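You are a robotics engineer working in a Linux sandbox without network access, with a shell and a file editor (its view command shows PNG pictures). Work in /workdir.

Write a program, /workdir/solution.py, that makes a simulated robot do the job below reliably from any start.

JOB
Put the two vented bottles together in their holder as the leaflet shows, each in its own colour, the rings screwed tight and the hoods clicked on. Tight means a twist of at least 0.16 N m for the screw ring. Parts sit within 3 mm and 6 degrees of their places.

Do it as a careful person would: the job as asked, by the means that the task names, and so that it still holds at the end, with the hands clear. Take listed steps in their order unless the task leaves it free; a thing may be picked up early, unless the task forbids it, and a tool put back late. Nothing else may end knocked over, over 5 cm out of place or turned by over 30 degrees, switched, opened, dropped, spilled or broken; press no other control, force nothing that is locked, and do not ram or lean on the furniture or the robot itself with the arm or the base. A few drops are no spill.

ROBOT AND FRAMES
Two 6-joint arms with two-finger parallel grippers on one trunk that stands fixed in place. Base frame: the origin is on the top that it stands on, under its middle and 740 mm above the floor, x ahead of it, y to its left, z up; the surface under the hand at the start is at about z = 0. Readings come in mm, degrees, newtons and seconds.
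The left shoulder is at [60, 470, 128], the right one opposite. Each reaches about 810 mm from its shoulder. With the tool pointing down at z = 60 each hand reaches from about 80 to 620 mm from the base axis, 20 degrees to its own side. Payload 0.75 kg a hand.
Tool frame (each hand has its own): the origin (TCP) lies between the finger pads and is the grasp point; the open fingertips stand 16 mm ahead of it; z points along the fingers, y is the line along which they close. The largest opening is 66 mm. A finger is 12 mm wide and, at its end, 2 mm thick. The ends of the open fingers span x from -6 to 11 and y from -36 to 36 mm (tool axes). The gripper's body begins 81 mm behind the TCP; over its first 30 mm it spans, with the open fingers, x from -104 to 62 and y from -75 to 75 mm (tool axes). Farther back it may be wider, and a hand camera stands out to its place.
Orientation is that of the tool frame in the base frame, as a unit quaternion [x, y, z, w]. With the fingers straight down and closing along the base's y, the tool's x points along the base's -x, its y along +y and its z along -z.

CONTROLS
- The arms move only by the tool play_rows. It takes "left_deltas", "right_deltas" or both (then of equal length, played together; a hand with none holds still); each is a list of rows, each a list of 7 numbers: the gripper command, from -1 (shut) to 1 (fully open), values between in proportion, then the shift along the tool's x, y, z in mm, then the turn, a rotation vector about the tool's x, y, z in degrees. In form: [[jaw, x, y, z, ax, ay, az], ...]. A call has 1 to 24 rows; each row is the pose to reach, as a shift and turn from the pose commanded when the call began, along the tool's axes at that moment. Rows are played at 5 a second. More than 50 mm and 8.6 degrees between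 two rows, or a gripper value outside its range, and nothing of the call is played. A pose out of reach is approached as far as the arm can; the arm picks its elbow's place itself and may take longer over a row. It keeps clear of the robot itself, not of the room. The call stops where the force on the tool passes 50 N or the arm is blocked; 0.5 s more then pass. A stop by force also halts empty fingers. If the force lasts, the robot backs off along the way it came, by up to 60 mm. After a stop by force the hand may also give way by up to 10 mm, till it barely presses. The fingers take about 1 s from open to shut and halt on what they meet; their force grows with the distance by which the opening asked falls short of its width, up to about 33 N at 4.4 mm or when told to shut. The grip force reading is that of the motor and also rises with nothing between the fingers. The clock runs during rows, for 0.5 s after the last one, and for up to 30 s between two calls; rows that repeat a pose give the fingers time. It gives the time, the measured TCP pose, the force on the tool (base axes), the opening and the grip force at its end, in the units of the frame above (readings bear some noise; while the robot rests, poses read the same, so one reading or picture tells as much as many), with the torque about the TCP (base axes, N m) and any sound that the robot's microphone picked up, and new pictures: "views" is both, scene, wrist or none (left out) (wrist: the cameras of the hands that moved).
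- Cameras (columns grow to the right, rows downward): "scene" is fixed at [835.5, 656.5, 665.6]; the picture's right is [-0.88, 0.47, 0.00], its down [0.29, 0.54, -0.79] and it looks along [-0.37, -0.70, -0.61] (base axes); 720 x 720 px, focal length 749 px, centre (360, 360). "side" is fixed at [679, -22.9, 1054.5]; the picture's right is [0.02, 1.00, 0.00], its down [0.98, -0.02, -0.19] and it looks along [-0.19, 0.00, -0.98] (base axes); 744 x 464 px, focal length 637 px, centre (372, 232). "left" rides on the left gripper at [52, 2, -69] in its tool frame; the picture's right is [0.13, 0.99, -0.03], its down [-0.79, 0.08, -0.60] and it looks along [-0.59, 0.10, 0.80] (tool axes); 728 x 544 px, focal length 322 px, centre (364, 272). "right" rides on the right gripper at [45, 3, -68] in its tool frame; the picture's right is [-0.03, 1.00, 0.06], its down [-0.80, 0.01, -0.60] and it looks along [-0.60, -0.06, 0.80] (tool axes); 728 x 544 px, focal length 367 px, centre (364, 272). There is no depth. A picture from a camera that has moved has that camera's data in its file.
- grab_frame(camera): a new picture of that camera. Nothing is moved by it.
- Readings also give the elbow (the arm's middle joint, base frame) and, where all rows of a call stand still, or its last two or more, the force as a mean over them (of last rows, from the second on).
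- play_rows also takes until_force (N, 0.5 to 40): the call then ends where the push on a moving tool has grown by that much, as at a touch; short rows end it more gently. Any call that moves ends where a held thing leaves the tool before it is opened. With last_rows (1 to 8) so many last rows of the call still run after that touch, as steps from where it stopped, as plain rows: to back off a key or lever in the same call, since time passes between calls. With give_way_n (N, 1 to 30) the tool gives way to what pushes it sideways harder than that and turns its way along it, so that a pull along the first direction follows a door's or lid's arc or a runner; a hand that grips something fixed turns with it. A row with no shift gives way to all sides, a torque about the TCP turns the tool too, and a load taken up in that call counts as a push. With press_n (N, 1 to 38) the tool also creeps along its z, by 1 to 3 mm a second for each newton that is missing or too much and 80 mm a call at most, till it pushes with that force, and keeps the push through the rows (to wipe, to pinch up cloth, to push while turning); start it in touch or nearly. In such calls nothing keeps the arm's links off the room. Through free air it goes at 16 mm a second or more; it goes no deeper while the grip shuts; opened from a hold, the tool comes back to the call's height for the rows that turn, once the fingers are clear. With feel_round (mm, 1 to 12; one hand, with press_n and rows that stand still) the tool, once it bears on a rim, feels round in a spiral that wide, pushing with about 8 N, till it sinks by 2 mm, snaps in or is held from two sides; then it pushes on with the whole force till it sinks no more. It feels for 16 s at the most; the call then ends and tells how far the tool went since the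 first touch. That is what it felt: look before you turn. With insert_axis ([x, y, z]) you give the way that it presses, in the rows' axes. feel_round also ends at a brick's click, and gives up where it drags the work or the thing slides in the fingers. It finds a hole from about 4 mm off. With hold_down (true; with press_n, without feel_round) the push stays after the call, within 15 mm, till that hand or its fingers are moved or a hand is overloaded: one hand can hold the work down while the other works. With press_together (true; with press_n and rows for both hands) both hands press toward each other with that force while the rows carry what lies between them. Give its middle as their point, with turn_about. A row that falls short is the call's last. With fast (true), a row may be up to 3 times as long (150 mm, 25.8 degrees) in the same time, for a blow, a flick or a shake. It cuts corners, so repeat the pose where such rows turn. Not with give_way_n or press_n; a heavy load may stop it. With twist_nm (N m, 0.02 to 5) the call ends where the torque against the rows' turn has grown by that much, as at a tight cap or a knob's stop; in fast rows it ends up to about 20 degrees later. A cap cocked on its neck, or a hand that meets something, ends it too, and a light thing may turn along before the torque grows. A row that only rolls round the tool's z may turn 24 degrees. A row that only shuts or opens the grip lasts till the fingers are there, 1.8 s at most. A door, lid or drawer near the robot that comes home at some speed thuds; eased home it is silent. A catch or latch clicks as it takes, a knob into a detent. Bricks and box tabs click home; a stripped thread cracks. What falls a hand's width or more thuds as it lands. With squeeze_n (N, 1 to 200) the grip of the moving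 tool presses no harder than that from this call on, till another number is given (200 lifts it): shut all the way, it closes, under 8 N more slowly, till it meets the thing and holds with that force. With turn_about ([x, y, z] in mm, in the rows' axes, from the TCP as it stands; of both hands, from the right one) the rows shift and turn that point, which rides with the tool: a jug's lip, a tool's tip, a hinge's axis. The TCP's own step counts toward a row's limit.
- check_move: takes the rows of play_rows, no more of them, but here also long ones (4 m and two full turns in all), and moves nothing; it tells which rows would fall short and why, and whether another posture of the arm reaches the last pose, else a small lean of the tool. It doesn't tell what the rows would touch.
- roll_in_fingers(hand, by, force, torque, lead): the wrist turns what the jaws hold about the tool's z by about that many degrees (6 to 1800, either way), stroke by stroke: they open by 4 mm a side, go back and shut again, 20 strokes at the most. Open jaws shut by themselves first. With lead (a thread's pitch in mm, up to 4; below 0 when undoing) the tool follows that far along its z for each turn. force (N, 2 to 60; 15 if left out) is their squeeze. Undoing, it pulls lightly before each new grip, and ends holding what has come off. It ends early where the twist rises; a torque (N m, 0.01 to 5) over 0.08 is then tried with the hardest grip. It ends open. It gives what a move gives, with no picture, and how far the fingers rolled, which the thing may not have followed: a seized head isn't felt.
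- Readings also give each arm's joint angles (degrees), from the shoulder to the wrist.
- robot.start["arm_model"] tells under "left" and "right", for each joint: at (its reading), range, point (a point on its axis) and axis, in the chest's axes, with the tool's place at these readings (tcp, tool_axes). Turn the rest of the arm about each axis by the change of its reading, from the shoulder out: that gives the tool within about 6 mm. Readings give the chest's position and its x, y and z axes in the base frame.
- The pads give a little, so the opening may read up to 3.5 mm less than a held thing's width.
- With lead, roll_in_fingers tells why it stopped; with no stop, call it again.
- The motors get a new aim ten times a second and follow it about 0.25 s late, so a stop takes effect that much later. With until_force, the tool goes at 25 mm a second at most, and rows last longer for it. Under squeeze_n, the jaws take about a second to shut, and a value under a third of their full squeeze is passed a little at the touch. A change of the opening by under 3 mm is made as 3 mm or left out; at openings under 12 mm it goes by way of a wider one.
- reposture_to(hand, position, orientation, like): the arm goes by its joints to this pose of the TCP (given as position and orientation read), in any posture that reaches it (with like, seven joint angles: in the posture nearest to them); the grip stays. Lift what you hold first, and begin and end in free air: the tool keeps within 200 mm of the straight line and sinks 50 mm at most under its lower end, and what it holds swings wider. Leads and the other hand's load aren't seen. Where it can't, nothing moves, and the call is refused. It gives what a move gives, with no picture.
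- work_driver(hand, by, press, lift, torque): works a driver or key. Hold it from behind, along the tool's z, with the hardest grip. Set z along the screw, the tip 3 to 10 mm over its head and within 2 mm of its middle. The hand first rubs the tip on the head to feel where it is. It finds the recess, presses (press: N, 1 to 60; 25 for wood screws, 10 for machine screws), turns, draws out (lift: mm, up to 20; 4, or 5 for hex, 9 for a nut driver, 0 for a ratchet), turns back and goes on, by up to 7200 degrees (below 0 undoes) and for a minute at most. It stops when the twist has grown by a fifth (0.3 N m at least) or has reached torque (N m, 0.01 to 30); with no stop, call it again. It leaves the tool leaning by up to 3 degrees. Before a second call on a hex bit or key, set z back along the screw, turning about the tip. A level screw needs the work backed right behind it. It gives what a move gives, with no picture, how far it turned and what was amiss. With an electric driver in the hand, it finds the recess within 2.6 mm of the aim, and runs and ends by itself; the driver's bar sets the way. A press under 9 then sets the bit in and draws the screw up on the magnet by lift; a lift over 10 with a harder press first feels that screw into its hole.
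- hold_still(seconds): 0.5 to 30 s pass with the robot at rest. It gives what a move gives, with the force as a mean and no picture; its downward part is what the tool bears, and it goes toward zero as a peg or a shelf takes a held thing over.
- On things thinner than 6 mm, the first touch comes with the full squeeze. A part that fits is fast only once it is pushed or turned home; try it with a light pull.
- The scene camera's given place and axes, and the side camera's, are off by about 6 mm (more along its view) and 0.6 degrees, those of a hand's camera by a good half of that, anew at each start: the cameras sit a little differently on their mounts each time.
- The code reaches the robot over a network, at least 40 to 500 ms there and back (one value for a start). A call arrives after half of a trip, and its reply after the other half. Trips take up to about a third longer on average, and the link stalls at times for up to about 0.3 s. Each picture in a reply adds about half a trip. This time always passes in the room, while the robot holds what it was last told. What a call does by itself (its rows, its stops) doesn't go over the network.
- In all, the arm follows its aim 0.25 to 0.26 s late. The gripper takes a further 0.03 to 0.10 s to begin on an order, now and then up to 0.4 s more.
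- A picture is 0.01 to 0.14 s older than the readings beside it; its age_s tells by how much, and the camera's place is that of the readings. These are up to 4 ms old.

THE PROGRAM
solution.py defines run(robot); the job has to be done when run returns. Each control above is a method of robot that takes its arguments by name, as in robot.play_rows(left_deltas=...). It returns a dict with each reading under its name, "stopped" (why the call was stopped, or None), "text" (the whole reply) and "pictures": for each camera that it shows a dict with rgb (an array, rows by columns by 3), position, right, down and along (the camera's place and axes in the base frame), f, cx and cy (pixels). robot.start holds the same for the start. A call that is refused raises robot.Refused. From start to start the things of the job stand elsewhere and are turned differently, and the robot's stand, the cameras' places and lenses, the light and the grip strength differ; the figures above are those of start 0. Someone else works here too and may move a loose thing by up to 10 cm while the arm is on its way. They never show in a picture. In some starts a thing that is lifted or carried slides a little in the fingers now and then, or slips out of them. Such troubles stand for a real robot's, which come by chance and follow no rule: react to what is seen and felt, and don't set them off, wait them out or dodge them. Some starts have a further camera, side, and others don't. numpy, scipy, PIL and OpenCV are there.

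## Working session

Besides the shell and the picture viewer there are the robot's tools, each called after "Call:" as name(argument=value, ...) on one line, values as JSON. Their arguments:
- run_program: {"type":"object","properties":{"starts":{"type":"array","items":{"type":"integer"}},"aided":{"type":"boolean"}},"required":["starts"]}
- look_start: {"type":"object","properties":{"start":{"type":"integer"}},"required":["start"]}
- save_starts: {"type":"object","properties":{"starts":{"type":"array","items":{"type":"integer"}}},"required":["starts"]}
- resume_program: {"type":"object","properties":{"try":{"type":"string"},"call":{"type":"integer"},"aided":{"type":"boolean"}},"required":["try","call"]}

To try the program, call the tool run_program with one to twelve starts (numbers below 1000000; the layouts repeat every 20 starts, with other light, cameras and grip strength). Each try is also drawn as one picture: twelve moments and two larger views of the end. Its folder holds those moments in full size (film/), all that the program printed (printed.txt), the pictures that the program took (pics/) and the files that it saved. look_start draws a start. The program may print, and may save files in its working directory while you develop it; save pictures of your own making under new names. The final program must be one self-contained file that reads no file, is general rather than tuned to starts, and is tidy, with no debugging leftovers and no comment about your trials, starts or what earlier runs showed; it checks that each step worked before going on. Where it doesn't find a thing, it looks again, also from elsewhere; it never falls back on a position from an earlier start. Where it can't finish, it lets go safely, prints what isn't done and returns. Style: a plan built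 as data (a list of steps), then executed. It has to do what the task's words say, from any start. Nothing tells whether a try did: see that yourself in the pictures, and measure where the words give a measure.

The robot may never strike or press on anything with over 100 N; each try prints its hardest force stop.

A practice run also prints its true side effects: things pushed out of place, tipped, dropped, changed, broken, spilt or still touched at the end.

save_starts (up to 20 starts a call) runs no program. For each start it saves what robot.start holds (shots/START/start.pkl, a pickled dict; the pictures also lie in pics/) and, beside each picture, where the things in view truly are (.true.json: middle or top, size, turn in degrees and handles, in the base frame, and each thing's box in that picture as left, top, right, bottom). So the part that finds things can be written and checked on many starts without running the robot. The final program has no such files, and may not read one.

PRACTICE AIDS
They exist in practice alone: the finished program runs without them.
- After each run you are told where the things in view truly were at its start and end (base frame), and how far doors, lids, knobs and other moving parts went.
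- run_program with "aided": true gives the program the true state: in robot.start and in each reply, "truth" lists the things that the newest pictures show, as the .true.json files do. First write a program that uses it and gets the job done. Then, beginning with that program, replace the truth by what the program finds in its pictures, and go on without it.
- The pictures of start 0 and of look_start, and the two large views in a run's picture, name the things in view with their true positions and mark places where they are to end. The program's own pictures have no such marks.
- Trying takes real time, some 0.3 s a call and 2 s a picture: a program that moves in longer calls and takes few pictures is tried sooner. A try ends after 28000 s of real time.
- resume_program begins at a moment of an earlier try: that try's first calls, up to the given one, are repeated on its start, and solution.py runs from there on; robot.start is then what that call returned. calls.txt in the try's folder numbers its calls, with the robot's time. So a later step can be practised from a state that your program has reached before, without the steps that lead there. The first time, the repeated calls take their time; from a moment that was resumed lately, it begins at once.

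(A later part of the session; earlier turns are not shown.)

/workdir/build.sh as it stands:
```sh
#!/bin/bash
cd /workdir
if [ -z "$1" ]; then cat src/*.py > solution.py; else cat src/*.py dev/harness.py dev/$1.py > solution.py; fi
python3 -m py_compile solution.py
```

```bash
cd /workdir; cat $(ls -d runs/* | tail -1)/my.txt | sed 's/vented //'; ./build.sh e7
```

```text
width 48.4 14.2 [ 0.5  1.2  0.3  0.0 -0.2 -0.4]
15 lifted hood [ 482 -334  185] y113 t0;
in hand [ 0.7 -0.0  0.4]
19 hover hood [405 -59 155] y146 t0; ring [404 -59 110] y-100 t0; bottle [404 -59  58] y-129 t0; holder [402  -2  16] y92 t0;
20 hover hood [404 -60 155] y146 t0; ring [404 -59 110] y-100 t0; bottle [404 -59  58] y-129 t0; holder [402  -2  16] y92 t0;
  dz 10 [ 0.2 -0.4 10.9 -0.0 -0.1  0.0] [ 7.9 10.3  2.0] hood [406 -59 146] y145 t0; ring [404 -59 110] y-100 t0; bottle [404 -59  58] y-129 t0; holder [402  -2  16] y92 t0;
  dz 5 [ 0.6  0.1  7.0 -0.0 -0.1  0.1] [ 9.3 10.6  2.5] hood [406 -58 143] y145 t0; ring [404 -59 110] y-100 t0; bottle [404 -59  58] y-129 t0; holder [402  -2  16] y92 t0;
  dz 0 [ 0.4 -0.2  5.0  0.3 -0.3  0.0] [8.0 9.4 5.2] hood [406 -58 140] y145 t0; ring [404 -59 110] y-100 t0; bottle [404 -59  58] y-129 t0; holder [402  -2  16] y92 t0;
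press 6 [-4.66, -4.92, -0.97] 49.9 [-1.3 -1.6  3.6 -0.2  0.2 -0.0] hood [404 -60 139] y145 t1; ring [404 -59 110] y-100 t0; bottle [404 -59  58] y-129 t0; holder [402  -2  16] y92 t0;
press 10 [-4.5, -5.12, 4.02] 49.9 [-0.6 -1.2  1.0 -0.4  0.4 -0.0] hood [405 -60 136] y145 t1; ring [404 -60 110] y-100 t0; bottle [404 -60  58] y-128 t0; holder [402  -2  16] y92 t0;
press 14 [1.63, 1.88, 13.07] 49.9 [-0.1 -0.5  0.8 -0.2  0.0  0.0] hood [405 -59 136] y145 t0; ring [405 -59 110] y-100 t0; bottle [405 -59  58] y-128 t0; holder [402  -2  16] y92 t0;
   # 27 play_rows ['heard: snap'] None
press 18 [-3.96, -3.62, 12.28] 49.9 [-0.4 -0.8 -0.4 -0.2  0.0  0.0] hood [405 -59 135] y145 t0; ring [405 -59 110] y-100 t0; bottle [405 -59  58] y-128 t0; holder [402  -2  16] y92 t0;
press 22 [-2.58, -2.62, 18.53] 49.9 [-0.4 -0.8 -0.5 -0.2  0.0  0.0] hood [405 -59 135] y145 t0; ring [405 -59 110] y-100 t0; bottle [405 -59  58] y-128 t0; holder [402  -2  16] y92 t0;
press 26 [2.71, 3.45, 23.63] 49.9 [-0.1 -0.5 -0.6 -0.1  0.1  0.0] hood [405 -59 135] y145 t0; ring [405 -59 109] y-100 t0; bottle [405 -59  58] y-128 t0; holder [402  -2  16] y92 t0;
press 30 [0.15, 0.78, 26.1] 49.9 [-0.3 -0.7 -0.7 -0.2 -0.1  0.0] hood [405 -59 135] y145 t0; ring [405 -59 109] y-100 t0; bottle [405 -59  58] y-128 t0; holder [402  -2  16] y92 t0;
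press 35 [-2.8, -2.82, 28.09] 49.9 [-0.3 -0.9 -1.0 -0.2 -0.1  0.0] hood [405 -59 135] y145 t0; ring [405 -59 109] y-100 t0; bottle [405 -59  58] y-128 t0; holder [402  -2  16] y92 t0;
press 0 [-0.61, -1.42, 3.12] 49.9 [-0.2 -0.8 -0.5 -0.2 -0.1  0.0] hood [405 -59 135] y145 t0; ring [405 -59 110] y-100 t0; bottle [405 -59  58] y-128 t0; holder [402  -2  16] y92 t0;
35 end hood [405 -59 135] y145 t0; ring [405 -59 110] y-100 t0; bottle [405 -59  58] y-128 t0; holder [402  -2  16] y92 t0;
36 end hood [405 -59 135] y145 t0; ring [405 -59 110] y-100 t0; bottle [405 -59  58] y-128 t0; holder [402  -2  16] y92 t0;
```

Call:
run_program(starts=[5], aided=true)

```text
start 5: the program ran to its end; ended at 38 s after 18 calls; force stops 0; side effects: none; picture: runs/009_start5/film.png
truly, at the start (base frame, mm): twin bottle holder middle [530.0, -80.0, 13.0], turned -108.0 degrees; vented bottle middle [433.0, -452.0, 49.0], turned -117.0 degrees; vent tube middle [453.0, -375.0, 43.0], turned -16.0 degrees; latex teat middle [468.0, -276.0, 21.0], turned -21.0 degrees; vented bottle middle [514.0, 326.0, 49.0], turned 118.0 degrees; vent tube middle [435.0, 250.0, 15.0], turned -122.0 degrees; latex teat middle [477.0, 168.0, 21.0], turned 87.0 degrees; screw ring middle [558.0, 213.0, 12.0], turned -29.0 degrees; bottle hood middle [578.0, 279.0, 21.0], turned 109.0 degrees; screw ring middle [547.0, -308.0, 12.0], turned -91.0 degrees; bottle hood middle [535.0, -422.0, 21.0], turned 109.0 degrees; leaflet middle [264.0, -14.0, 131.0], turned 92.0 degrees; bottle parts tray middle [504.0, -361.0, 21.0], turned 85.0 degrees
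truly, at the end (base frame, mm): twin bottle holder middle [435.0, -6.0, 13.0], turned -96.0 degrees; vented bottle middle [433.0, -452.0, 49.0], turned -117.0 degrees; vent tube middle [453.0, -375.0, 43.0], turned -16.0 degrees; latex teat middle [468.0, -276.0, 21.0], turned -21.0 degrees; vented bottle middle [514.0, 326.0, 49.0], turned 118.0 degrees; vent tube middle [435.0, 250.0, 15.0], turned -122.0 degrees; latex teat middle [477.0, 168.0, 21.0], turned 87.0 degrees; screw ring middle [558.0, 213.0, 12.0], turned -29.0 degrees; bottle hood middle [578.0, 279.0, 21.0], turned 109.0 degrees; screw ring middle [547.0, -308.0, 12.0], turned -91.0 degrees; bottle hood middle [535.0, -422.0, 21.0], turned 109.0 degrees; leaflet middle [264.0, -14.0, 131.0], turned 92.0 degrees; bottle parts tray middle [504.0, -361.0, 21.0], turned 85.0 degrees; bottle parts tray middle [524.0, 247.0, 21.0], turned 87.0 degrees
```

```bash
cd /workdir; cat $(ls -d runs/* | tail -1)/my.txt | sed 's/vented //'
```

```text
3.5 [-1.2 -2.1 -2.8 -0.5  0.4  0.6] holder [530 -80  13] y-108 t0;
holder [435  -6  14] y-96 t1;
holder [435  -6  13] y-96 t0;
Traceback (most recent call last):
  File "solution.py", line 314, in run
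    try: experiment(spy)
         ~~~~~~~~~~^^^^^
  File "solution.py", line 339, in experiment
    a.move(pose(pointing(48,10,roll),[400,-110,130]),rest=2); robot.grab_frame(camera='left')
    ~~~~~~^^^^^^^^^^^^^^^^^^^^^^^^^^^^^^^^^^^^^^^^^^^^^^^^^^
  File "solution.py", line 272, in move
    raise Trouble("a pose is out of reach")
<run_path>.Trouble: a pose is out of reach
```

```bash
cd /workdir && ls -la . src dev runs && cat build.sh && cat src/*.py
```

```text
.:
total 68
drwxr-xr-x 10 agent agent  4096 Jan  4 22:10 .
drwxr-xr-x 22 root  root   4096 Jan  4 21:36 ..
drwxr-xr-x  2 agent agent  4096 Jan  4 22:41 __pycache__
-rwxr-xr-x  1 agent agent   168 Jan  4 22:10 build.sh
drwxr-xr-x  2 agent agent  4096 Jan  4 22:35 dev
drwxr-xr-x  2 agent agent  4096 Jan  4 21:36 pics
drwxr-xr-x 13 agent agent  4096 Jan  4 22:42 runs
drwxr-xr-x 22 agent agent  4096 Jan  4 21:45 shots
-rw-r--r--  1 agent agent 14998 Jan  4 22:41 solution.py
drwxr-xr-x  2 agent agent  4096 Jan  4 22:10 src
drwxr-xr-x  3 agent agent  4096 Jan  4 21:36 start0
-rw-r--r--  1 agent agent   343 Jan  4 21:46 tr.py
drwxr-xr-x  2 agent agent  4096 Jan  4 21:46 v

dev:
total 169740
drwxr-xr-x  2 agent agent      4096 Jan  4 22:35 .
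drwxr-xr-x 10 agent agent      4096 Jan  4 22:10 ..
-rw-r--r--  1 agent agent      1134 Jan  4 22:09 a2.py
-rw-r--r--  1 agent agent       661 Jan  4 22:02 b2.py
-rw-r--r--  1 agent agent       840 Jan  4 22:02 b3.py
-rw-r--r--  1 agent agent      2658 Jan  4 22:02 boxfit.py
-rw-r--r--  1 agent agent      1213 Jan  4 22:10 cal.pkl
-rw-r--r--  1 agent agent      1755 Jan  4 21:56 e1.py
-rw-r--r--  1 agent agent      1352 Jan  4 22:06 e2.py
-rw-r--r--  1 agent agent      2341 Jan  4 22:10 e3.py
-rw-r--r--  1 agent agent      2031 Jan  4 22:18 e4.py
-rw-r--r--  1 agent agent      1483 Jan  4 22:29 e5.py
-rw-r--r--  1 agent agent      1841 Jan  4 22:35 e6.py
-rw-r--r--  1 agent agent      1108 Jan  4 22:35 e7.py
-rw-r--r--  1 agent agent      1942 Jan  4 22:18 harness.py
-rw-r--r--  1 agent agent      2370 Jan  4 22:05 kerr.py
-rw-r--r--  1 agent agent      2452 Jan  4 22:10 kerr2.py
-rw-r--r--  1 agent agent      2233 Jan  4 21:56 lib0.py
-rw-r--r--  1 agent agent 173717648 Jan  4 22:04 prof.pkl
-rw-r--r--  1 agent agent      9523 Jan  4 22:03 prof.py
-rw-r--r--  1 agent agent       776 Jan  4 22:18 show.py

runs:
total 52
drwxr-xr-x 13 agent agent 4096 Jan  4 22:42 .
drwxr-xr-x 10 agent agent 4096 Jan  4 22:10 ..
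drwxr-xr-x  4 agent agent 4096 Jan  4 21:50 002_start0
drwxr-xr-x  4 agent agent 4096 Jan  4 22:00 003_start0
drwxr-xr-x  4 agent agent 4096 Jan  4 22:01 003_start10
drwxr-xr-x  4 agent agent 4096 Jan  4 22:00 003_start5
drwxr-xr-x  4 agent agent 4096 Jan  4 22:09 004_start0
drwxr-xr-x  4 agent agent 4096 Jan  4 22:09 004_start7
drwxr-xr-x  4 agent agent 4096 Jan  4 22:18 005_start0
drwxr-xr-x  4 agent agent 4096 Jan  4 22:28 006_start0
drwxr-xr-x  4 agent agent 4096 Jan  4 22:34 007_start0
drwxr-xr-x  4 agent agent 4096 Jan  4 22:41 008_start0
drwxr-xr-x  4 agent agent 4096 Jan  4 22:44 009_start5

src:
total 24
drwxr-xr-x  2 agent agent 4096 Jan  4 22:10 .
drwxr-xr-x 10 agent agent 4096 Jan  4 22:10 ..
-rw-r--r--  1 agent agent 2079 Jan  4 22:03 00_head.py
-rw-r--r--  1 agent agent 2745 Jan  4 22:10 10_kin.py
-rw-r--r--  1 agent agent 7124 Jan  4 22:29 20_arm.py
#!/bin/bash
cd /workdir
if [ -z "$1" ]; then cat src/*.py > solution.py; else cat src/*.py dev/harness.py dev/$1.py > solution.py; fi
python3 -m py_compile solution.py
"""Puts two vented bottles together in their holder.

Lengths are in mm and angles in degrees. Poses are 4 x 4 matrices in the base frame.
"""
import itertools
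from dataclasses import dataclass, field

import cv2
import numpy as np
from scipy.spatial.transform import Rotation

# ---------------------------------------------------------------- geometry

X, Y, Z = np.eye(3)
norm = np.linalg.norm


def unit(v):
    v = np.asarray(v, float)
    return v / max(norm(v), 1e-9)


def pose(rotation=np.eye(3), position=(0, 0, 0)):
    m = np.eye(4)
    m[:3, :3], m[:3, 3] = rotation, position
    return m


def shift(v):
    return pose(position=v)


def rot(vector):
    """The rotation matrix of a rotation vector."""
    x, y, z = np.radians(vector)
    angle = max((x * x + y * y + z * z) ** 0.5, 1e-12)
    k = np.array([[0, -z, y], [z, 0, -x], [-y, x, 0]]) / angle
    return np.eye(3) + np.sin(angle) * k + (1 - np.cos(angle)) * (k @ k)


def rotvec(m):
    return np.degrees(Rotation.from_matrix(m[:3, :3]).as_rotvec())


def turn(vector, about=(0, 0, 0)):
    r = rot(vector)
    return pose(r, about - r @ np.asarray(about, float))


def inv(m):
    return pose(m[:3, :3].T, -m[:3, :3].T @ m[:3, 3])


def apply(m, points):
    return np.asarray(points) @ m[:3, :3].T + m[:3, 3]


def angle_between(a, b):
    return float(np.degrees(np.arccos(np.clip(unit(a) @ unit(b), -1, 1))))


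def swing(a, b):
    """The shortest rotation vector that takes direction a to direction b."""
    axis = np.cross(a, b)
    return angle_between(a, b) * unit(axis if norm(axis) > 1e-9 else np.cross(a, X + 0.1 * Y))


def heading(degrees):
    return rot(Z * degrees) @ X


def nudged(m, step):
    """A pose shifted by step[:3] and turned by step[3:] about its own origin, in base axes."""
    return pose(rot(step[3:]) @ m[:3, :3], m[:3, 3] + step[:3])


def gap(a, b):
    """The step that nudges pose a into pose b."""
    return np.r_[b[:3, 3] - a[:3, 3], rotvec(b[:3, :3] @ a[:3, :3].T)]


def squared_up(m):
    u, _, v = np.linalg.svd(m[:3, :3])
    return pose(u @ v, m[:3, 3])


# ---------------------------------------------------------------- kinematics

class Chain:
    """A six-joint arm with a ball wrist. Its angles are zero with the arm stretched along x."""

    AXES = (Z, Y, Y, X, Y, X)
    TOOL = pose(np.array([-Z, Y, X]).T)

    def __init__(self, model, chest):
        real = [i for i, (low, high) in enumerate(model["range"]) if high > low]
        points = np.array(model["point"])[real] + chest
        tool = squared_up(pose(np.array(model["tool_axes"]).T, np.array(model["tcp"]) + chest))
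        self.real, self.shoulder = real, points[1]
        self.upper, self.fore = norm(points[2] - points[1]), norm(points[4] - points[2])
        self.hand = norm(tool[:3, 3] - points[4])
        self.links = (0, self.upper, self.fore, 0, 0, self.hand)
        angles = self.solve(tool)
        self.sign = np.sign([(frame[:3, :3] @ axis) @ told for frame, axis, told
                             in zip(self.frames(angles), self.AXES, np.array(model["axis"])[real])])
        self.zero = angles - self.sign * np.array(model["at"])[real]
        self.low, self.high = np.sort(np.array(model["range"])[real].T * self.sign + self.zero, 0)

    def from_reading(self, reading):
        return np.array(reading)[self.real] * self.sign + self.zero

    def to_reading(self, angles):
        reading = np.zeros(7)
        reading[self.real] = (angles - self.zero) * self.sign
        return reading.tolist()

    def frames(self, angles):
        """The frame at the far end of each link."""
        frame, frames = shift(self.shoulder), []
        for axis, angle, length in zip(self.AXES, angles, self.links):
            r = rot(axis * angle)
            frame = frame @ pose(r, r[:, 0] * length)
            frames.append(frame)
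        return frames

    def tool(self, angles):
        return self.frames(angles)[-1] @ self.TOOL

    def solve(self, tool):
        """The angles that give this tool pose with the elbow up, or None if it is too far."""
        wrist = tool[:3, 3] - self.hand * tool[:3, 2] - self.shoulder
        cosine = (wrist @ wrist - self.upper ** 2 - self.fore ** 2) / (2 * self.upper * self.fore)
        if abs(cosine) >= 1:
            return None
        waist, elbow = np.arctan2(wrist[1], wrist[0]), np.arccos(cosine)
        lift = (np.arctan2(-wrist[2], np.hypot(*wrist[:2]))
                - np.arctan2(self.fore * np.sin(elbow), self.upper + self.fore * cosine))
        forearm = rot(Z * np.degrees(waist)) @ rot(Y * np.degrees(lift + elbow))
        r = forearm.T @ tool[:3, :3] @ self.TOOL[:3, :3].T
        return np.degrees([waist, lift, elbow, np.arctan2(r[1, 0], -r[2, 0]),
                           np.arccos(np.clip(r[0, 0], -1, 1)), np.arctan2(r[0, 1], r[0, 2])])


# ---------------------------------------------------------------- arms

OPEN = 66.0
TIP = 16.0
DOWN = np.diag([-1.0, 1.0, -1.0])


class Trouble(Exception):
    """A step did not work out."""


def pointing(toward, lean=0.0, roll=0.0):
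    """Tool axes with the fingers leaning from straight down toward a heading."""
    return rot(Z * toward) @ rot(-Y * lean) @ DOWN @ rot(Z * roll)


def between(a, b, part):
    return nudged(a, gap(a, b) * part)


def eased(count):
    return (1 - np.cos(np.linspace(0, np.pi, count + 1)[1:])) / 2


class Arm:
    """One arm. It speaks of true poses, and makes up for its joints' offsets, sag and friction."""

    # Spread of the unknown errors: joint offsets, the pose of the foot, the pose of the camera.
    ERROR_SPREAD = np.array([1.2, 1, 1, 3, 2, 2.5, 4, 4, 4, 0.3, 0.3, 0.3, 4, 4, 4, 0.3, 0.3, 0.3])
    STIFFNESS = np.radians([43, 265, 227, 78, 37, 10.4])  # N m for each degree

    def __init__(self, robot, side):
        self.robot, self.side = robot, side
        self.chain = Chain(robot.start["arm_model"][side], np.array(robot.start["chest position"]))
        self.errors = np.zeros(18)
        self.trim = np.zeros((2, 6))
        self.opening = OPEN
        self.held = self.in_hand = None
        self.note(robot.start)
        self.aim = self.angles - self.band(self.angles).mean(0)

    def note(self, reply):
        self.reply = reply
        self.read = pose(Rotation.from_quat(self.reading("orientation")).as_matrix(),
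                         self.reading("position"))
        told, solved = self.chain.from_reading(self.reading("joint angles")), self.chain.solve(self.read)
        self.angles = solved if solved is not None and abs(solved - told).max() < 1.5 else told

    def reading(self, name):
        return self.reply[f"{self.side}_{name}"]

    def foot(self, errors):
        return shift(errors[6:9]) @ turn(errors[9:12], self.chain.shoulder)

    def tool_at(self, angles, errors=None):
        errors = self.errors if errors is None else errors
        return self.foot(errors) @ self.chain.tool(angles + errors[:6])

    @property
    def tool(self):
        return self.tool_at(self.angles)

    def angles_for(self, tool):
        """The joint angles for a true tool pose, or None unless they are well inside their ranges."""
        angles = self.chain.solve(inv(self.foot(self.errors)) @ tool)
        if angles is None:
            return None
        angles -= self.errors[:6]
        low = np.maximum(self.chain.low + 4, [-150, -150, 16, -120, 10, -180])
        high = np.minimum(self.chain.high - 4, [150, 20, 150, 120, 120, 180])
        return angles if (angles > low).all() and (angles < high).all() else None

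    def bearing(self, point):
        offset = point[:2] - self.chain.shoulder[:2]
        return float(np.degrees(np.arctan2(offset[1], offset[0])))

    def band(self, angles):
        """Where the joints come to rest against their aim, after rising (row 0) or falling (row 1)."""
        upper, fore = np.cos(np.radians([angles[1], angles[1] + angles[2]]))
        load = upper + fore
        return self.trim + [[-0.28, 0.54 * load - 0.45, 0.15 * fore, -0.2, -0.1, -0.2],
                            [0.25, 1.3 * load - 0.15, 1.15 * fore, 0.15, 0.3, 0.2]]

    def jump(self, angles):
        """Goes by the joints, which also tells anew what the motors aim at."""
        target = self.chain.tool(angles)
        self.note(self.robot.reposture_to(
            hand=self.side, position=target[:3, 3].tolist(), like=self.chain.to_reading(angles),
            orientation=Rotation.from_matrix(target[:3, :3]).as_quat().tolist()))
        self.aim = angles

    def play(self, aims, **options):
        """Plays one row for each set of joint aims. Tells why they were cut short, if they were."""
        for first in range(0, len(aims), 24):
            chunk, origin = aims[first:first + 24], inv(self.chain.tool(self.aim))
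            steps = [origin @ self.chain.tool(aim) for aim in chunk]
            rows = [[2 * self.opening / OPEN - 1, *s[:3, 3].tolist(), *rotvec(s).tolist()] for s in steps]
            self.note(self.robot.play_rows(**{f"{self.side}_deltas": rows}, **options))
            self.aim = chunk[-1]
            if self.reply["stopped"] or "out of reach" in self.reply["text"]:
                return self.reply["stopped"] or "out of reach"
        return None

    def follow(self, path, rest=1, **options):
        """Brings the joints along a list of angles, aiming past each by what friction holds back."""
        start = reached = self.angles
        lead, way, aims = self.aim - start, np.zeros(6, int), []
        for angles in path:
            moving = abs(angles - reached) > [0.04, 0.04, 0.06, 0.15, 0.12, 0.3]
            way = np.where(moving, angles < reached, way)
            reached = np.where(moving, angles, reached)
            lead = np.where(moving, -self.band(angles)[way, range(6)], lead)
            aims.append(reached + lead)
        cut = self.play(aims + aims[-1:] * rest, **options)
        return cut, way, abs(reached - start) > 0

    def line(self, target, step=25.0, start=None):
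        """Joint angles along the straight way to a pose, or None where it leaves the reach."""
        start = self.tool if start is None else start
        way = gap(start, target)
        count = int(np.ceil(1.57 * max(norm(way[:3]) / step, norm(way[3:]) / 6.0, 0.1)))
        path = [self.angles_for(nudged(start, way * part)) for part in eased(count)]
        return None if any(angles is None for angles in path) else path

    def move(self, target, step=25.0, free=True, **options):
        """Goes straight to a pose. In free air, what is left over teaches the friction band."""
        path = self.line(target, step)
        if path is None:
            raise Trouble("a pose is out of reach")
        cut, way, moved = self.follow(path, **options)
        if free and not cut:
            miss = np.clip(self.angles - path[-1], -0.5, 0.5)
            self.trim[way, range(6)] = np.clip(self.trim[way, range(6)] + 0.6 * miss * moved, -0.8, 0.8)
        return cut

    def settle(self, target, within=0.6, tries=6):
        """Goes to a pose in free air, and corrects until the readings agree with it."""
        for _ in range(tries):
            self.move(target)
            if norm(gap(self.tool, target) * [1, 1, 0.6, 0.7, 0.7, 0.2]) < within:
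                break

    def pushing(self, angles, force):
        """The joint aims with which the tool, held up at these angles, exerts a force."""
        frames = self.chain.frames(angles)
        pivots = [self.chain.shoulder] + [frame[:3, 3] for frame in frames[:-1]]
        torques = np.array([np.cross(frames[-1][:3, 3] - pivot, force) @ frame[:3, :3] @ axis / 1000
                            for frame, pivot, axis in zip(frames, pivots, Chain.AXES)])
        return angles + torques / self.STIFFNESS - self.band(angles).mean(0)

    def grip(self, opening, **options):
        self.opening = float(np.clip(opening, 0, OPEN))
        self.play([self.aim], **options)
        return self.reading("width")
```

```bash
cd /workdir && cat dev/harness.py dev/prof.py dev/show.py tr.py
```

```text
import time,pickle,os,re,traceback
np.set_printoptions(precision=1,suppress=True,linewidth=200,floatmode='fixed')
ST=int(re.search(r'start(\d+)',os.getcwd()).group(1)); LOGF=open('my.txt','w')
def say(*a): print(*a,file=LOGF,flush=True)
class Spy:
    def __init__(s,robot): s.r=robot; s.start=dict(robot.start); s.start.setdefault('arm_model',None); s.start['arm_model']=s.start['arm_model'] or pickle.load(open(f'/workdir/shots/{ST%20}/start.pkl','rb'))['arm_model']; s.t0=time.time(); s.Refused=robot.Refused; s.log=[('start',{},robot.start)]
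    def __getattr__(s,name):
        def f(**k):
            r=getattr(s.r,name)(**k); s.log.append((name,k,r)); r['wall']=time.time()-s.t0
            ex=[l for l in r['text'].split('\n') if not l.startswith(('left_','right_','chest','t:','left joints','right joints','taken'))]
            if ex or r['stopped']: say('   #',len(s.log)-1,name,ex,r['stopped'])
            return r
        return f
def run(robot):
    spy=Spy(robot)
    try: experiment(spy)
    except Exception: say(traceback.format_exc())
    pickle.dump(spy.log,open('log.pkl','wb'))
def arms_for(robot):
    CAL=pickle.load(open('/workdir/dev/cal.pkl','rb')); A={}
    for side in('left','right'): A[side]=Arm(robot,side); A[side].errors=CAL[ST,side]
    return A
def near(things,name,p): return min((t for t in things if t['name'].endswith(name)),key=lambda t:norm(np.array(t['centre'])[:2]-p[:2]))
def tell(robot,label,names,p,cam='side'):
    tr=robot.grab_frame(camera=cam)['truth']
    say(len(robot.log)-1,label,*['%s %s y%d t%d;'%(n,np.array(t['centre']).astype(int),t['yaw'],t['tilt']) for n in names if any(u['name'].endswith(n) for u in tr) for t in [near(tr,n,p)]])
    return tr
def now(robot,names,p):
    tr=robot.log[-1][2]['truth']
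    return ' '.join('%s %s y%d t%d;'%(n,np.array(t['centre']).astype(int),t['yaw'],t['tilt']) for n in names if any(u['name'].endswith(n) for u in tr) for t in [near(tr,n,p)])
import sys,pickle; sys.path.insert(0,'.')
for f in ('00_head','10_kin'): exec(open(f'/workdir/src/{f}.py').read())
PROF={'bottle':[[(24,0),(27,3),(27,72),(26,78),(21,86)],[(21.5,86),(21.5,99)]],
'band':[[(27,60),(27,70)]],
'vent':[[(3.2,0),(3.2,66)],[(15,67),(17,72)],[(21,72),(21,74)],[(11,74),(11,84),(10,86)]],
'teat':[[(21,0),(21,2.5)],[(16.5,2.5),(16,9),(13,16),(6,22)],[(5,22),(5.5,34),(4,38.5),(0.5,40)]],
'ring':[[(26.5,0),(26.5,14)],[(23,14),(23,21)]],
'hood':[[(25.5,0),(25.5,8),(24.5,16),(22.5,23),(19,30),(14,35),(7,39),(0.5,40)]],
'well':[[(31.5,7),(31.5,32)]],'plate':[[(3,0),(3,7)]],'tray':[[(12,0),(14,10)]]}
EXTRA={'wx':55.,'px':102.,'py':45.,'tx':126.,'ty':86.}
A=np.linspace(0,2*np.pi,48,endpoint=False)+1e-3; CS=np.c_[np.cos(A),np.sin(A)]
def lathe(p,off=0): return np.concatenate([np.c_[CS*r+off,np.full(48,z)] for r,z in p])
def pieces(kind,P,E):
    if kind=='holder': return [lathe(P['plate'][0],np.sign(CS)*[E['px'],E['py']])]+[lathe(P['well'][0],np.array([x*E['wx'],0])) for x in(-1,1)]
    if kind=='tray': return [lathe(P['tray'][0],np.sign(CS)*[E['tx'],E['ty']])]
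    return [lathe(p) for p in P[kind]]
class V:
    def __init__(s,p):
        s.C0=squared_up(pose(np.array([p['right'],p['down'],p['along']]).T,p['position'])); s.C=s.C0.copy(); s.f=p['f']; s.c=np.array([p['cx'],p['cy']])-.5; s.rgb=p['rgb']
    def proj(s,P):
        q=(P-s.C[:3,3])@s.C[:3,:3]; return q[:,:2]/np.maximum(q[:,2:],5)*s.f+s.c,q[:,2]
def hull(v,W):
    uv,d=v.proj(W)
    if d.min()<20: return None
    a=cv2.convexHull(uv.astype(np.float32),returnPoints=False)[:,0]; b=np.roll(a,-1); seg=uv[b]-uv[a]; L=norm(seg,axis=1)+1e-9
    n=np.c_[seg[:,1],-seg[:,0]]/L[:,None]
    return a,b,L,n,(n*uv[a]).sum(1)
def contour(v,kind,M,pcs,sp=4):
    out=[];H=[hull(v,apply(M,p)) for p in pcs]; base=0
    if any(h is None for h in H): return None
    allp=np.concatenate(pcs)
    if kind=='band':
        W=apply(M,allp); uv,_=v.proj(W); c=apply(inv(M),v.C[:3,3]); k=np.where(((c-allp[:48])[:,:2]*CS).sum(1)/norm(c-allp[:48],axis=1)>.15)[0]
        a=np.r_[k,k+48]; nx=np.r_[(k+1)%48,(k+1)%48+48]; pv=np.r_[(k-1)%48,(k-1)%48+48]; t=uv[nx]-uv[pv]; n=np.c_[t[:,1],-t[:,0]]/norm(t,axis=1)[:,None]
        n*=np.sign((n*(uv[a]-uv[(a+48)%96])).sum(1))[:,None]
        return a,a,np.zeros(len(a)),n,[]
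    for i,(p,(a,b,L,n,_)) in enumerate(zip(pcs,H)):
        cum=np.r_[0,np.cumsum(L)]; t=np.arange(sp/2,cum[-1],max(sp,cum[-1]/200)); k=np.searchsorted(cum,t)-1; w=(t-cum[k])/L[k]
        uv,_=v.proj(apply(M,p[a[k]]*(1-w[:,None])+p[b[k]]*w[:,None])); ok=np.ones(len(t),bool)
        for j,h in enumerate(H):
            if j!=i and not(kind=='holder' and j==0): ok&=(uv@h[3].T-h[4]).max(1)>1
        if kind=='holder' and i: ok&=(a[k]>=48)|(b[k]>=48)
        out.append((a[k][ok]+base,b[k][ok]+base,w[ok],n[k][ok])); base+=len(p)
    return [np.concatenate(x) for x in zip(*out)]+[H]
def colour(kind,rgb):
    h,s,val=np.moveaxis(cv2.cvtColor(rgb.astype(np.float32)/255,cv2.COLOR_RGB2HSV),-1,0)
    ramp=lambda x,a,b:np.clip((x-a)/(b-a),0,1); near=lambda c,w:ramp(abs((h-c+180)%360-180),w+10,w)
    lit=ramp(val,.08,.16)
    if kind=='vent': return near(224,15)*ramp(s,.3,.45)*lit
    if kind=='teat': return near(42,18)*ramp(s,.15,.28)*ramp(val,.2,.3)
    if kind in('ring','hood','band'): return np.maximum(near(172,22)*ramp(s,.22,.38),near(20,14)*ramp(s,.35,.5))*lit
    return ramp(s,.33,.2)*ramp(val,.15,.25)
def measure(v,kind,uv,n,L):
    t=np.arange(-L-4,L+4.1,.5); tg=np.c_[-n[:,1],n[:,0]]; im=v.rgb.astype(np.float32)
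    c=sum(cv2.remap(im,(uv[:,None]+n[:,None]*t[:,None]+tg[:,None]*k).astype(np.float32),None,cv2.INTER_LINEAR) for k in(-1,0,1))/3
    m=colour(kind,c); i=np.arange(8,len(t)-8)
    G=np.zeros(m.shape); G[:,2:-2]=norm(c[:,4:]-c[:,:-4],axis=2); g=G[:,i]
    dark=(c.max(2)<60)&(np.ptp(c,axis=2)<22)
    sc=np.sqrt(g)*(m[:,i-4]+m[:,i-6])/2*(1-.7*(m[:,i+5]+m[:,i+7])/2)*np.exp(-.5*(t[i]/L)**2)*((g>=G[:,i-1])&(g>=G[:,i+1]))*~dark[:,i+8]
    k=sc.argmax(1); r=np.arange(len(k)); a,b,d=G[r,i[k]-1],G[r,i[k]],G[r,i[k]+1]
    return t[i[k]]+.25*(a-d)/np.minimum(a-2*b+d,-1e-6),np.clip(sc[r,k]/4,0,1)*(b>8)
KIND={'vented bottle':'bottle','vent tube':'vent','latex teat':'teat','screw ring':'ring','bottle hood':'hood','twin bottle holder':'holder','bottle parts tray':'tray'}
HT={'bottle':99,'vent':85.6,'teat':40,'ring':21,'hood':40,'holder':32,'tray':49}
def load(path):
    log=pickle.load(open(path,'rb')); tr={(t['name'],t['centre'][1]>0):t for e in log[::-1] for t in e[3].get('truth',[]) if t['name'] in KIND}.values()
    s=[t for t in tr if 'tray' in t['name']][0]['size'][0]/280
    z0=np.mean([t['centre'][2]-HT[KIND[t['name']]]*s/2-(0 if KIND[t['name']] in('tray','holder') else 4*s) for t in tr if t['tilt']<1])
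    O=[]
    for t in tr:
        k=KIND[t['name']]
        if t['tilt']>1: continue
        O.append([k,pose(rot(Z*t['yaw']),[*t['centre'][:2],z0+(0 if k in('tray','holder') else 4*s)])])
    Vs=[]
    for i,(n,k,side,r) in enumerate(log):
        if list(r['pictures'])==[side]:
            v=V(r['pictures'][side]); v.side=side; v.i=i; v.q=r[side+'_joint angles']; v.read=pose(Rotation.from_quat(r[side+'_orientation']).as_matrix(),r[side+'_position']); Vs.append(v)
    return s,O,Vs,log[0][3]['arm_model']
def coarse(v,O,s):
    maps={k:cv2.GaussianBlur(colour(k,v.rgb[::2,::2]),(0,0),3) for k in('vent','teat','ring')}; maps['hood']=maps['ring']; maps['tray']=maps['holder']=cv2.GaussianBlur(colour('tray',v.rgb[::2,::2]),(0,0),3)
    S=[]
    for k,M in O:
        if k not in maps: continue
        pc=[p*s for p in pieces(k,PROF,EXTRA)]; c=contour(v,k,M,pc,12)
        if c is None or not len(c[0]): continue
        p=np.concatenate(pc); S.append((k,apply(M,p[c[0]]*(1-c[2][:,None])+p[c[1]]*c[2][:,None]),c[3]))
    C=v.C.copy(); tcp=v.read[:3,3]
    def sc(x):
        v.C=shift(x[:3])@turn(x[3:],tcp)@C; tot=0
        for k,P,n in S:
            uv,_=v.proj(P); f=lambda u:cv2.remap(maps[k],(u[None]/2).astype(np.float32),None,cv2.INTER_LINEAR,borderMode=cv2.BORDER_REPLICATE).sum()
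            tot+=(f(uv-7*n)-f(uv+7*n))*(.4 if k in('tray','holder') else 1)
        return tot
    rng=np.random.default_rng(0); x=np.zeros(6); b=sc(x)
    for sg in (1,.5,.25,.1):
        for _ in range(120):
            y=x+rng.normal(size=6)*sg*[5,5,5,3,3,3]; c=sc(y)
            if c>b and abs(y[:3]).max()<18 and abs(y[3:]).max()<9: x,b=y,c
    sc(x)
def flat(P,E): return np.r_[[x for k in P for p in P[k] for rz in p for x in rz],list(E.values())]
def unflat(x):
    it=iter(x); return {k:[[(next(it),next(it)) for _ in p] for p in PROF[k]] for k in PROF},{k:next(it) for k in EXTRA}
if __name__=='__main__':
    D=[load(f'runs/003_start{s}/log.pkl') for s in (0,5,10)]
    for s,O,Vs,_ in D:
        for v in Vs: coarse(v,O,s)
    x0=flat(PROF,EXTRA); x=x0.copy(); NP=len(x); kinds=['bottle','band','vent','teat','ring','hood','holder','tray']
    B={k:np.stack([np.concatenate(pieces(k,*unflat(x0+e)))-np.concatenate(pieces(k,*unflat(x0))) for e in np.eye(NP)],-1) for k in kinds}
    O0=[[M.copy() for k,M in d[1]] for d in D]
    for it,L in enumerate((10,8,6,5,4,3,3,3,3,3)):
        N=NP+sum(3*len(d[1])+6*len(d[2]) for d in D); Hs=np.zeros((N,N)); g=np.zeros(N); at=NP
        w0=1e4 if it<2 else 1; Hs[:NP,:NP]+=np.eye(NP)*w0; g[:NP]-=(x-x0)*w0; RS={k:[] for k in kinds}
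        for (s,O,Vs,_),o0 in zip(D,O0):
            pc={k:[p*s for p in pieces(k,*unflat(x))] for k in kinds}; oa=at; at+=3*len(O)
            for j,(k,M) in enumerate(O):
                ix=np.arange(oa+3*j,oa+3*j+3); Hs[ix,ix]+=100; g[ix]-=100*gap(o0[j],M)[[0,1,5]]
            for v in Vs:
                cs=[(j,kk,M,contour(v,kk,M,pc[kk])) for j,(k,M) in enumerate(O) for kk in ([k,'band'] if k=='bottle' else [k])]
                vi=np.arange(at,at+6); at+=6; Hs[vi,vi]+=.3; v.pts=[]; v.H=np.zeros((6,6))
                for j,k,M,c in cs:
                    if c is None or not len(c[0]): continue
                    a,b,w,n,_=c; p=np.concatenate(pc[k]); W=apply(M,p[a]*(1-w[:,None])+p[b]*w[:,None]); uv,d=v.proj(W)
                    ok=(uv>8).all(1)&(uv<[720,536]).all(1)
                    for j2,k2,M2,c2 in cs:
                        if j2!=j and c2 is not None and k2 not in('tray','holder'):
                            for h in c2[4]: ok&=(uv@h[3].T-h[4]).max(1)>2
                    if ok.sum()<5: continue
                    a,b,w,n,W,uv,d=[z[ok] for z in(a,b,w,n,W,uv,d)]
                    r,wt=measure(v,k,uv,n,L); wt=wt/(1+(r/(L/4))**2)**2*{'tray':.3,'bottle':.3}.get(k,1)
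                    G=(np.c_[n*v.f,-(n*(uv-v.c)).sum(1)]/d[:,None])@v.C[:3,:3].T
                    Jp=np.einsum('ni,nip->np',G@M[:3,:3]*s,B[k][a]*(1-w[:,None,None])+B[k][b]*w[:,None,None])
                    J=np.c_[Jp,G[:,:2],np.radians(np.cross(W-M[:3,3],G))[:,2],-G,-np.radians(np.cross(W-v.C[:3,3],G))]
                    ix=np.r_[np.arange(NP),oa+3*j+np.arange(3),vi]; h=J.T@(J*wt[:,None]); Hs[np.ix_(ix,ix)]+=h; g[ix]+=J.T@(r*wt); v.H+=h[-6:,-6:]
                    RS[k]+=list(r[wt>0]); v.pts.append((uv,r,wt))
        dx=np.linalg.solve(Hs,g); x+=dx[:NP]; at=NP
        for s,O,Vs,_ in D:
            for o in O: o[1]=nudged(o[1],np.r_[dx[at:at+2],0,0,0,dx[at+2]]); at+=3
            for v in Vs: v.C=nudged(v.C,dx[at:at+6]); at+=6
        print(L,{k:round(float(np.median(np.abs(r))),2) for k,r in RS.items()})
    P,E=unflat(x.round(1).tolist())
    for k in P: print(k,P[k])
    print(E)
    pickle.dump([(s,O,[v.__dict__ for v in Vs],m) for s,O,Vs,m in D],open('dev/prof.pkl','wb'))
import sys,pickle,cv2,numpy as np,glob
# show.py run cols scale x0,y0,x1,y1 idx...
run=glob.glob(f'runs/{sys.argv[1]}')[0]; log=pickle.load(open(run+'/log.pkl','rb')); cols=int(sys.argv[2]); sc=float(sys.argv[3]); x0,y0,x1,y1=map(int,sys.argv[4].split(','))
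ims=[]
for a in sys.argv[5:]:
    i,_,c=a.partition(':'); P=log[int(i)][-1]['pictures']; p=P[c] if c else list(P.values())[0]
    im=np.zeros((y1-y0,x1-x0,3),np.uint8); cr=p['rgb'][y0:y1,x0:x1,::-1]; im[:cr.shape[0],:cr.shape[1]]=cr
    im=cv2.resize(im,None,fx=sc,fy=sc,interpolation=cv2.INTER_CUBIC if sc>1 else cv2.INTER_AREA); cv2.putText(im,a,(3,16),0,.55,(0,255,255),2); ims.append(im)
ims+=[ims[0]*0]*(-len(ims)%cols)
cv2.imwrite('v/a.png',np.vstack([np.hstack(ims[i:i+cols]) for i in range(0,len(ims),cols)]))
import json,glob,pickle
def truth(s):
    T={}
    for f in sorted(glob.glob(f'shots/{s}/pics/*.true.json')):
        for t in json.load(open(f))['things']:
            T[(t['name'],tuple(t['centre']))]=t
    return sorted(T.values(),key=lambda t:(t['name'],t['centre'][1]))
def start(s): return pickle.load(open(f'shots/{s}/start.pkl','rb'))
```

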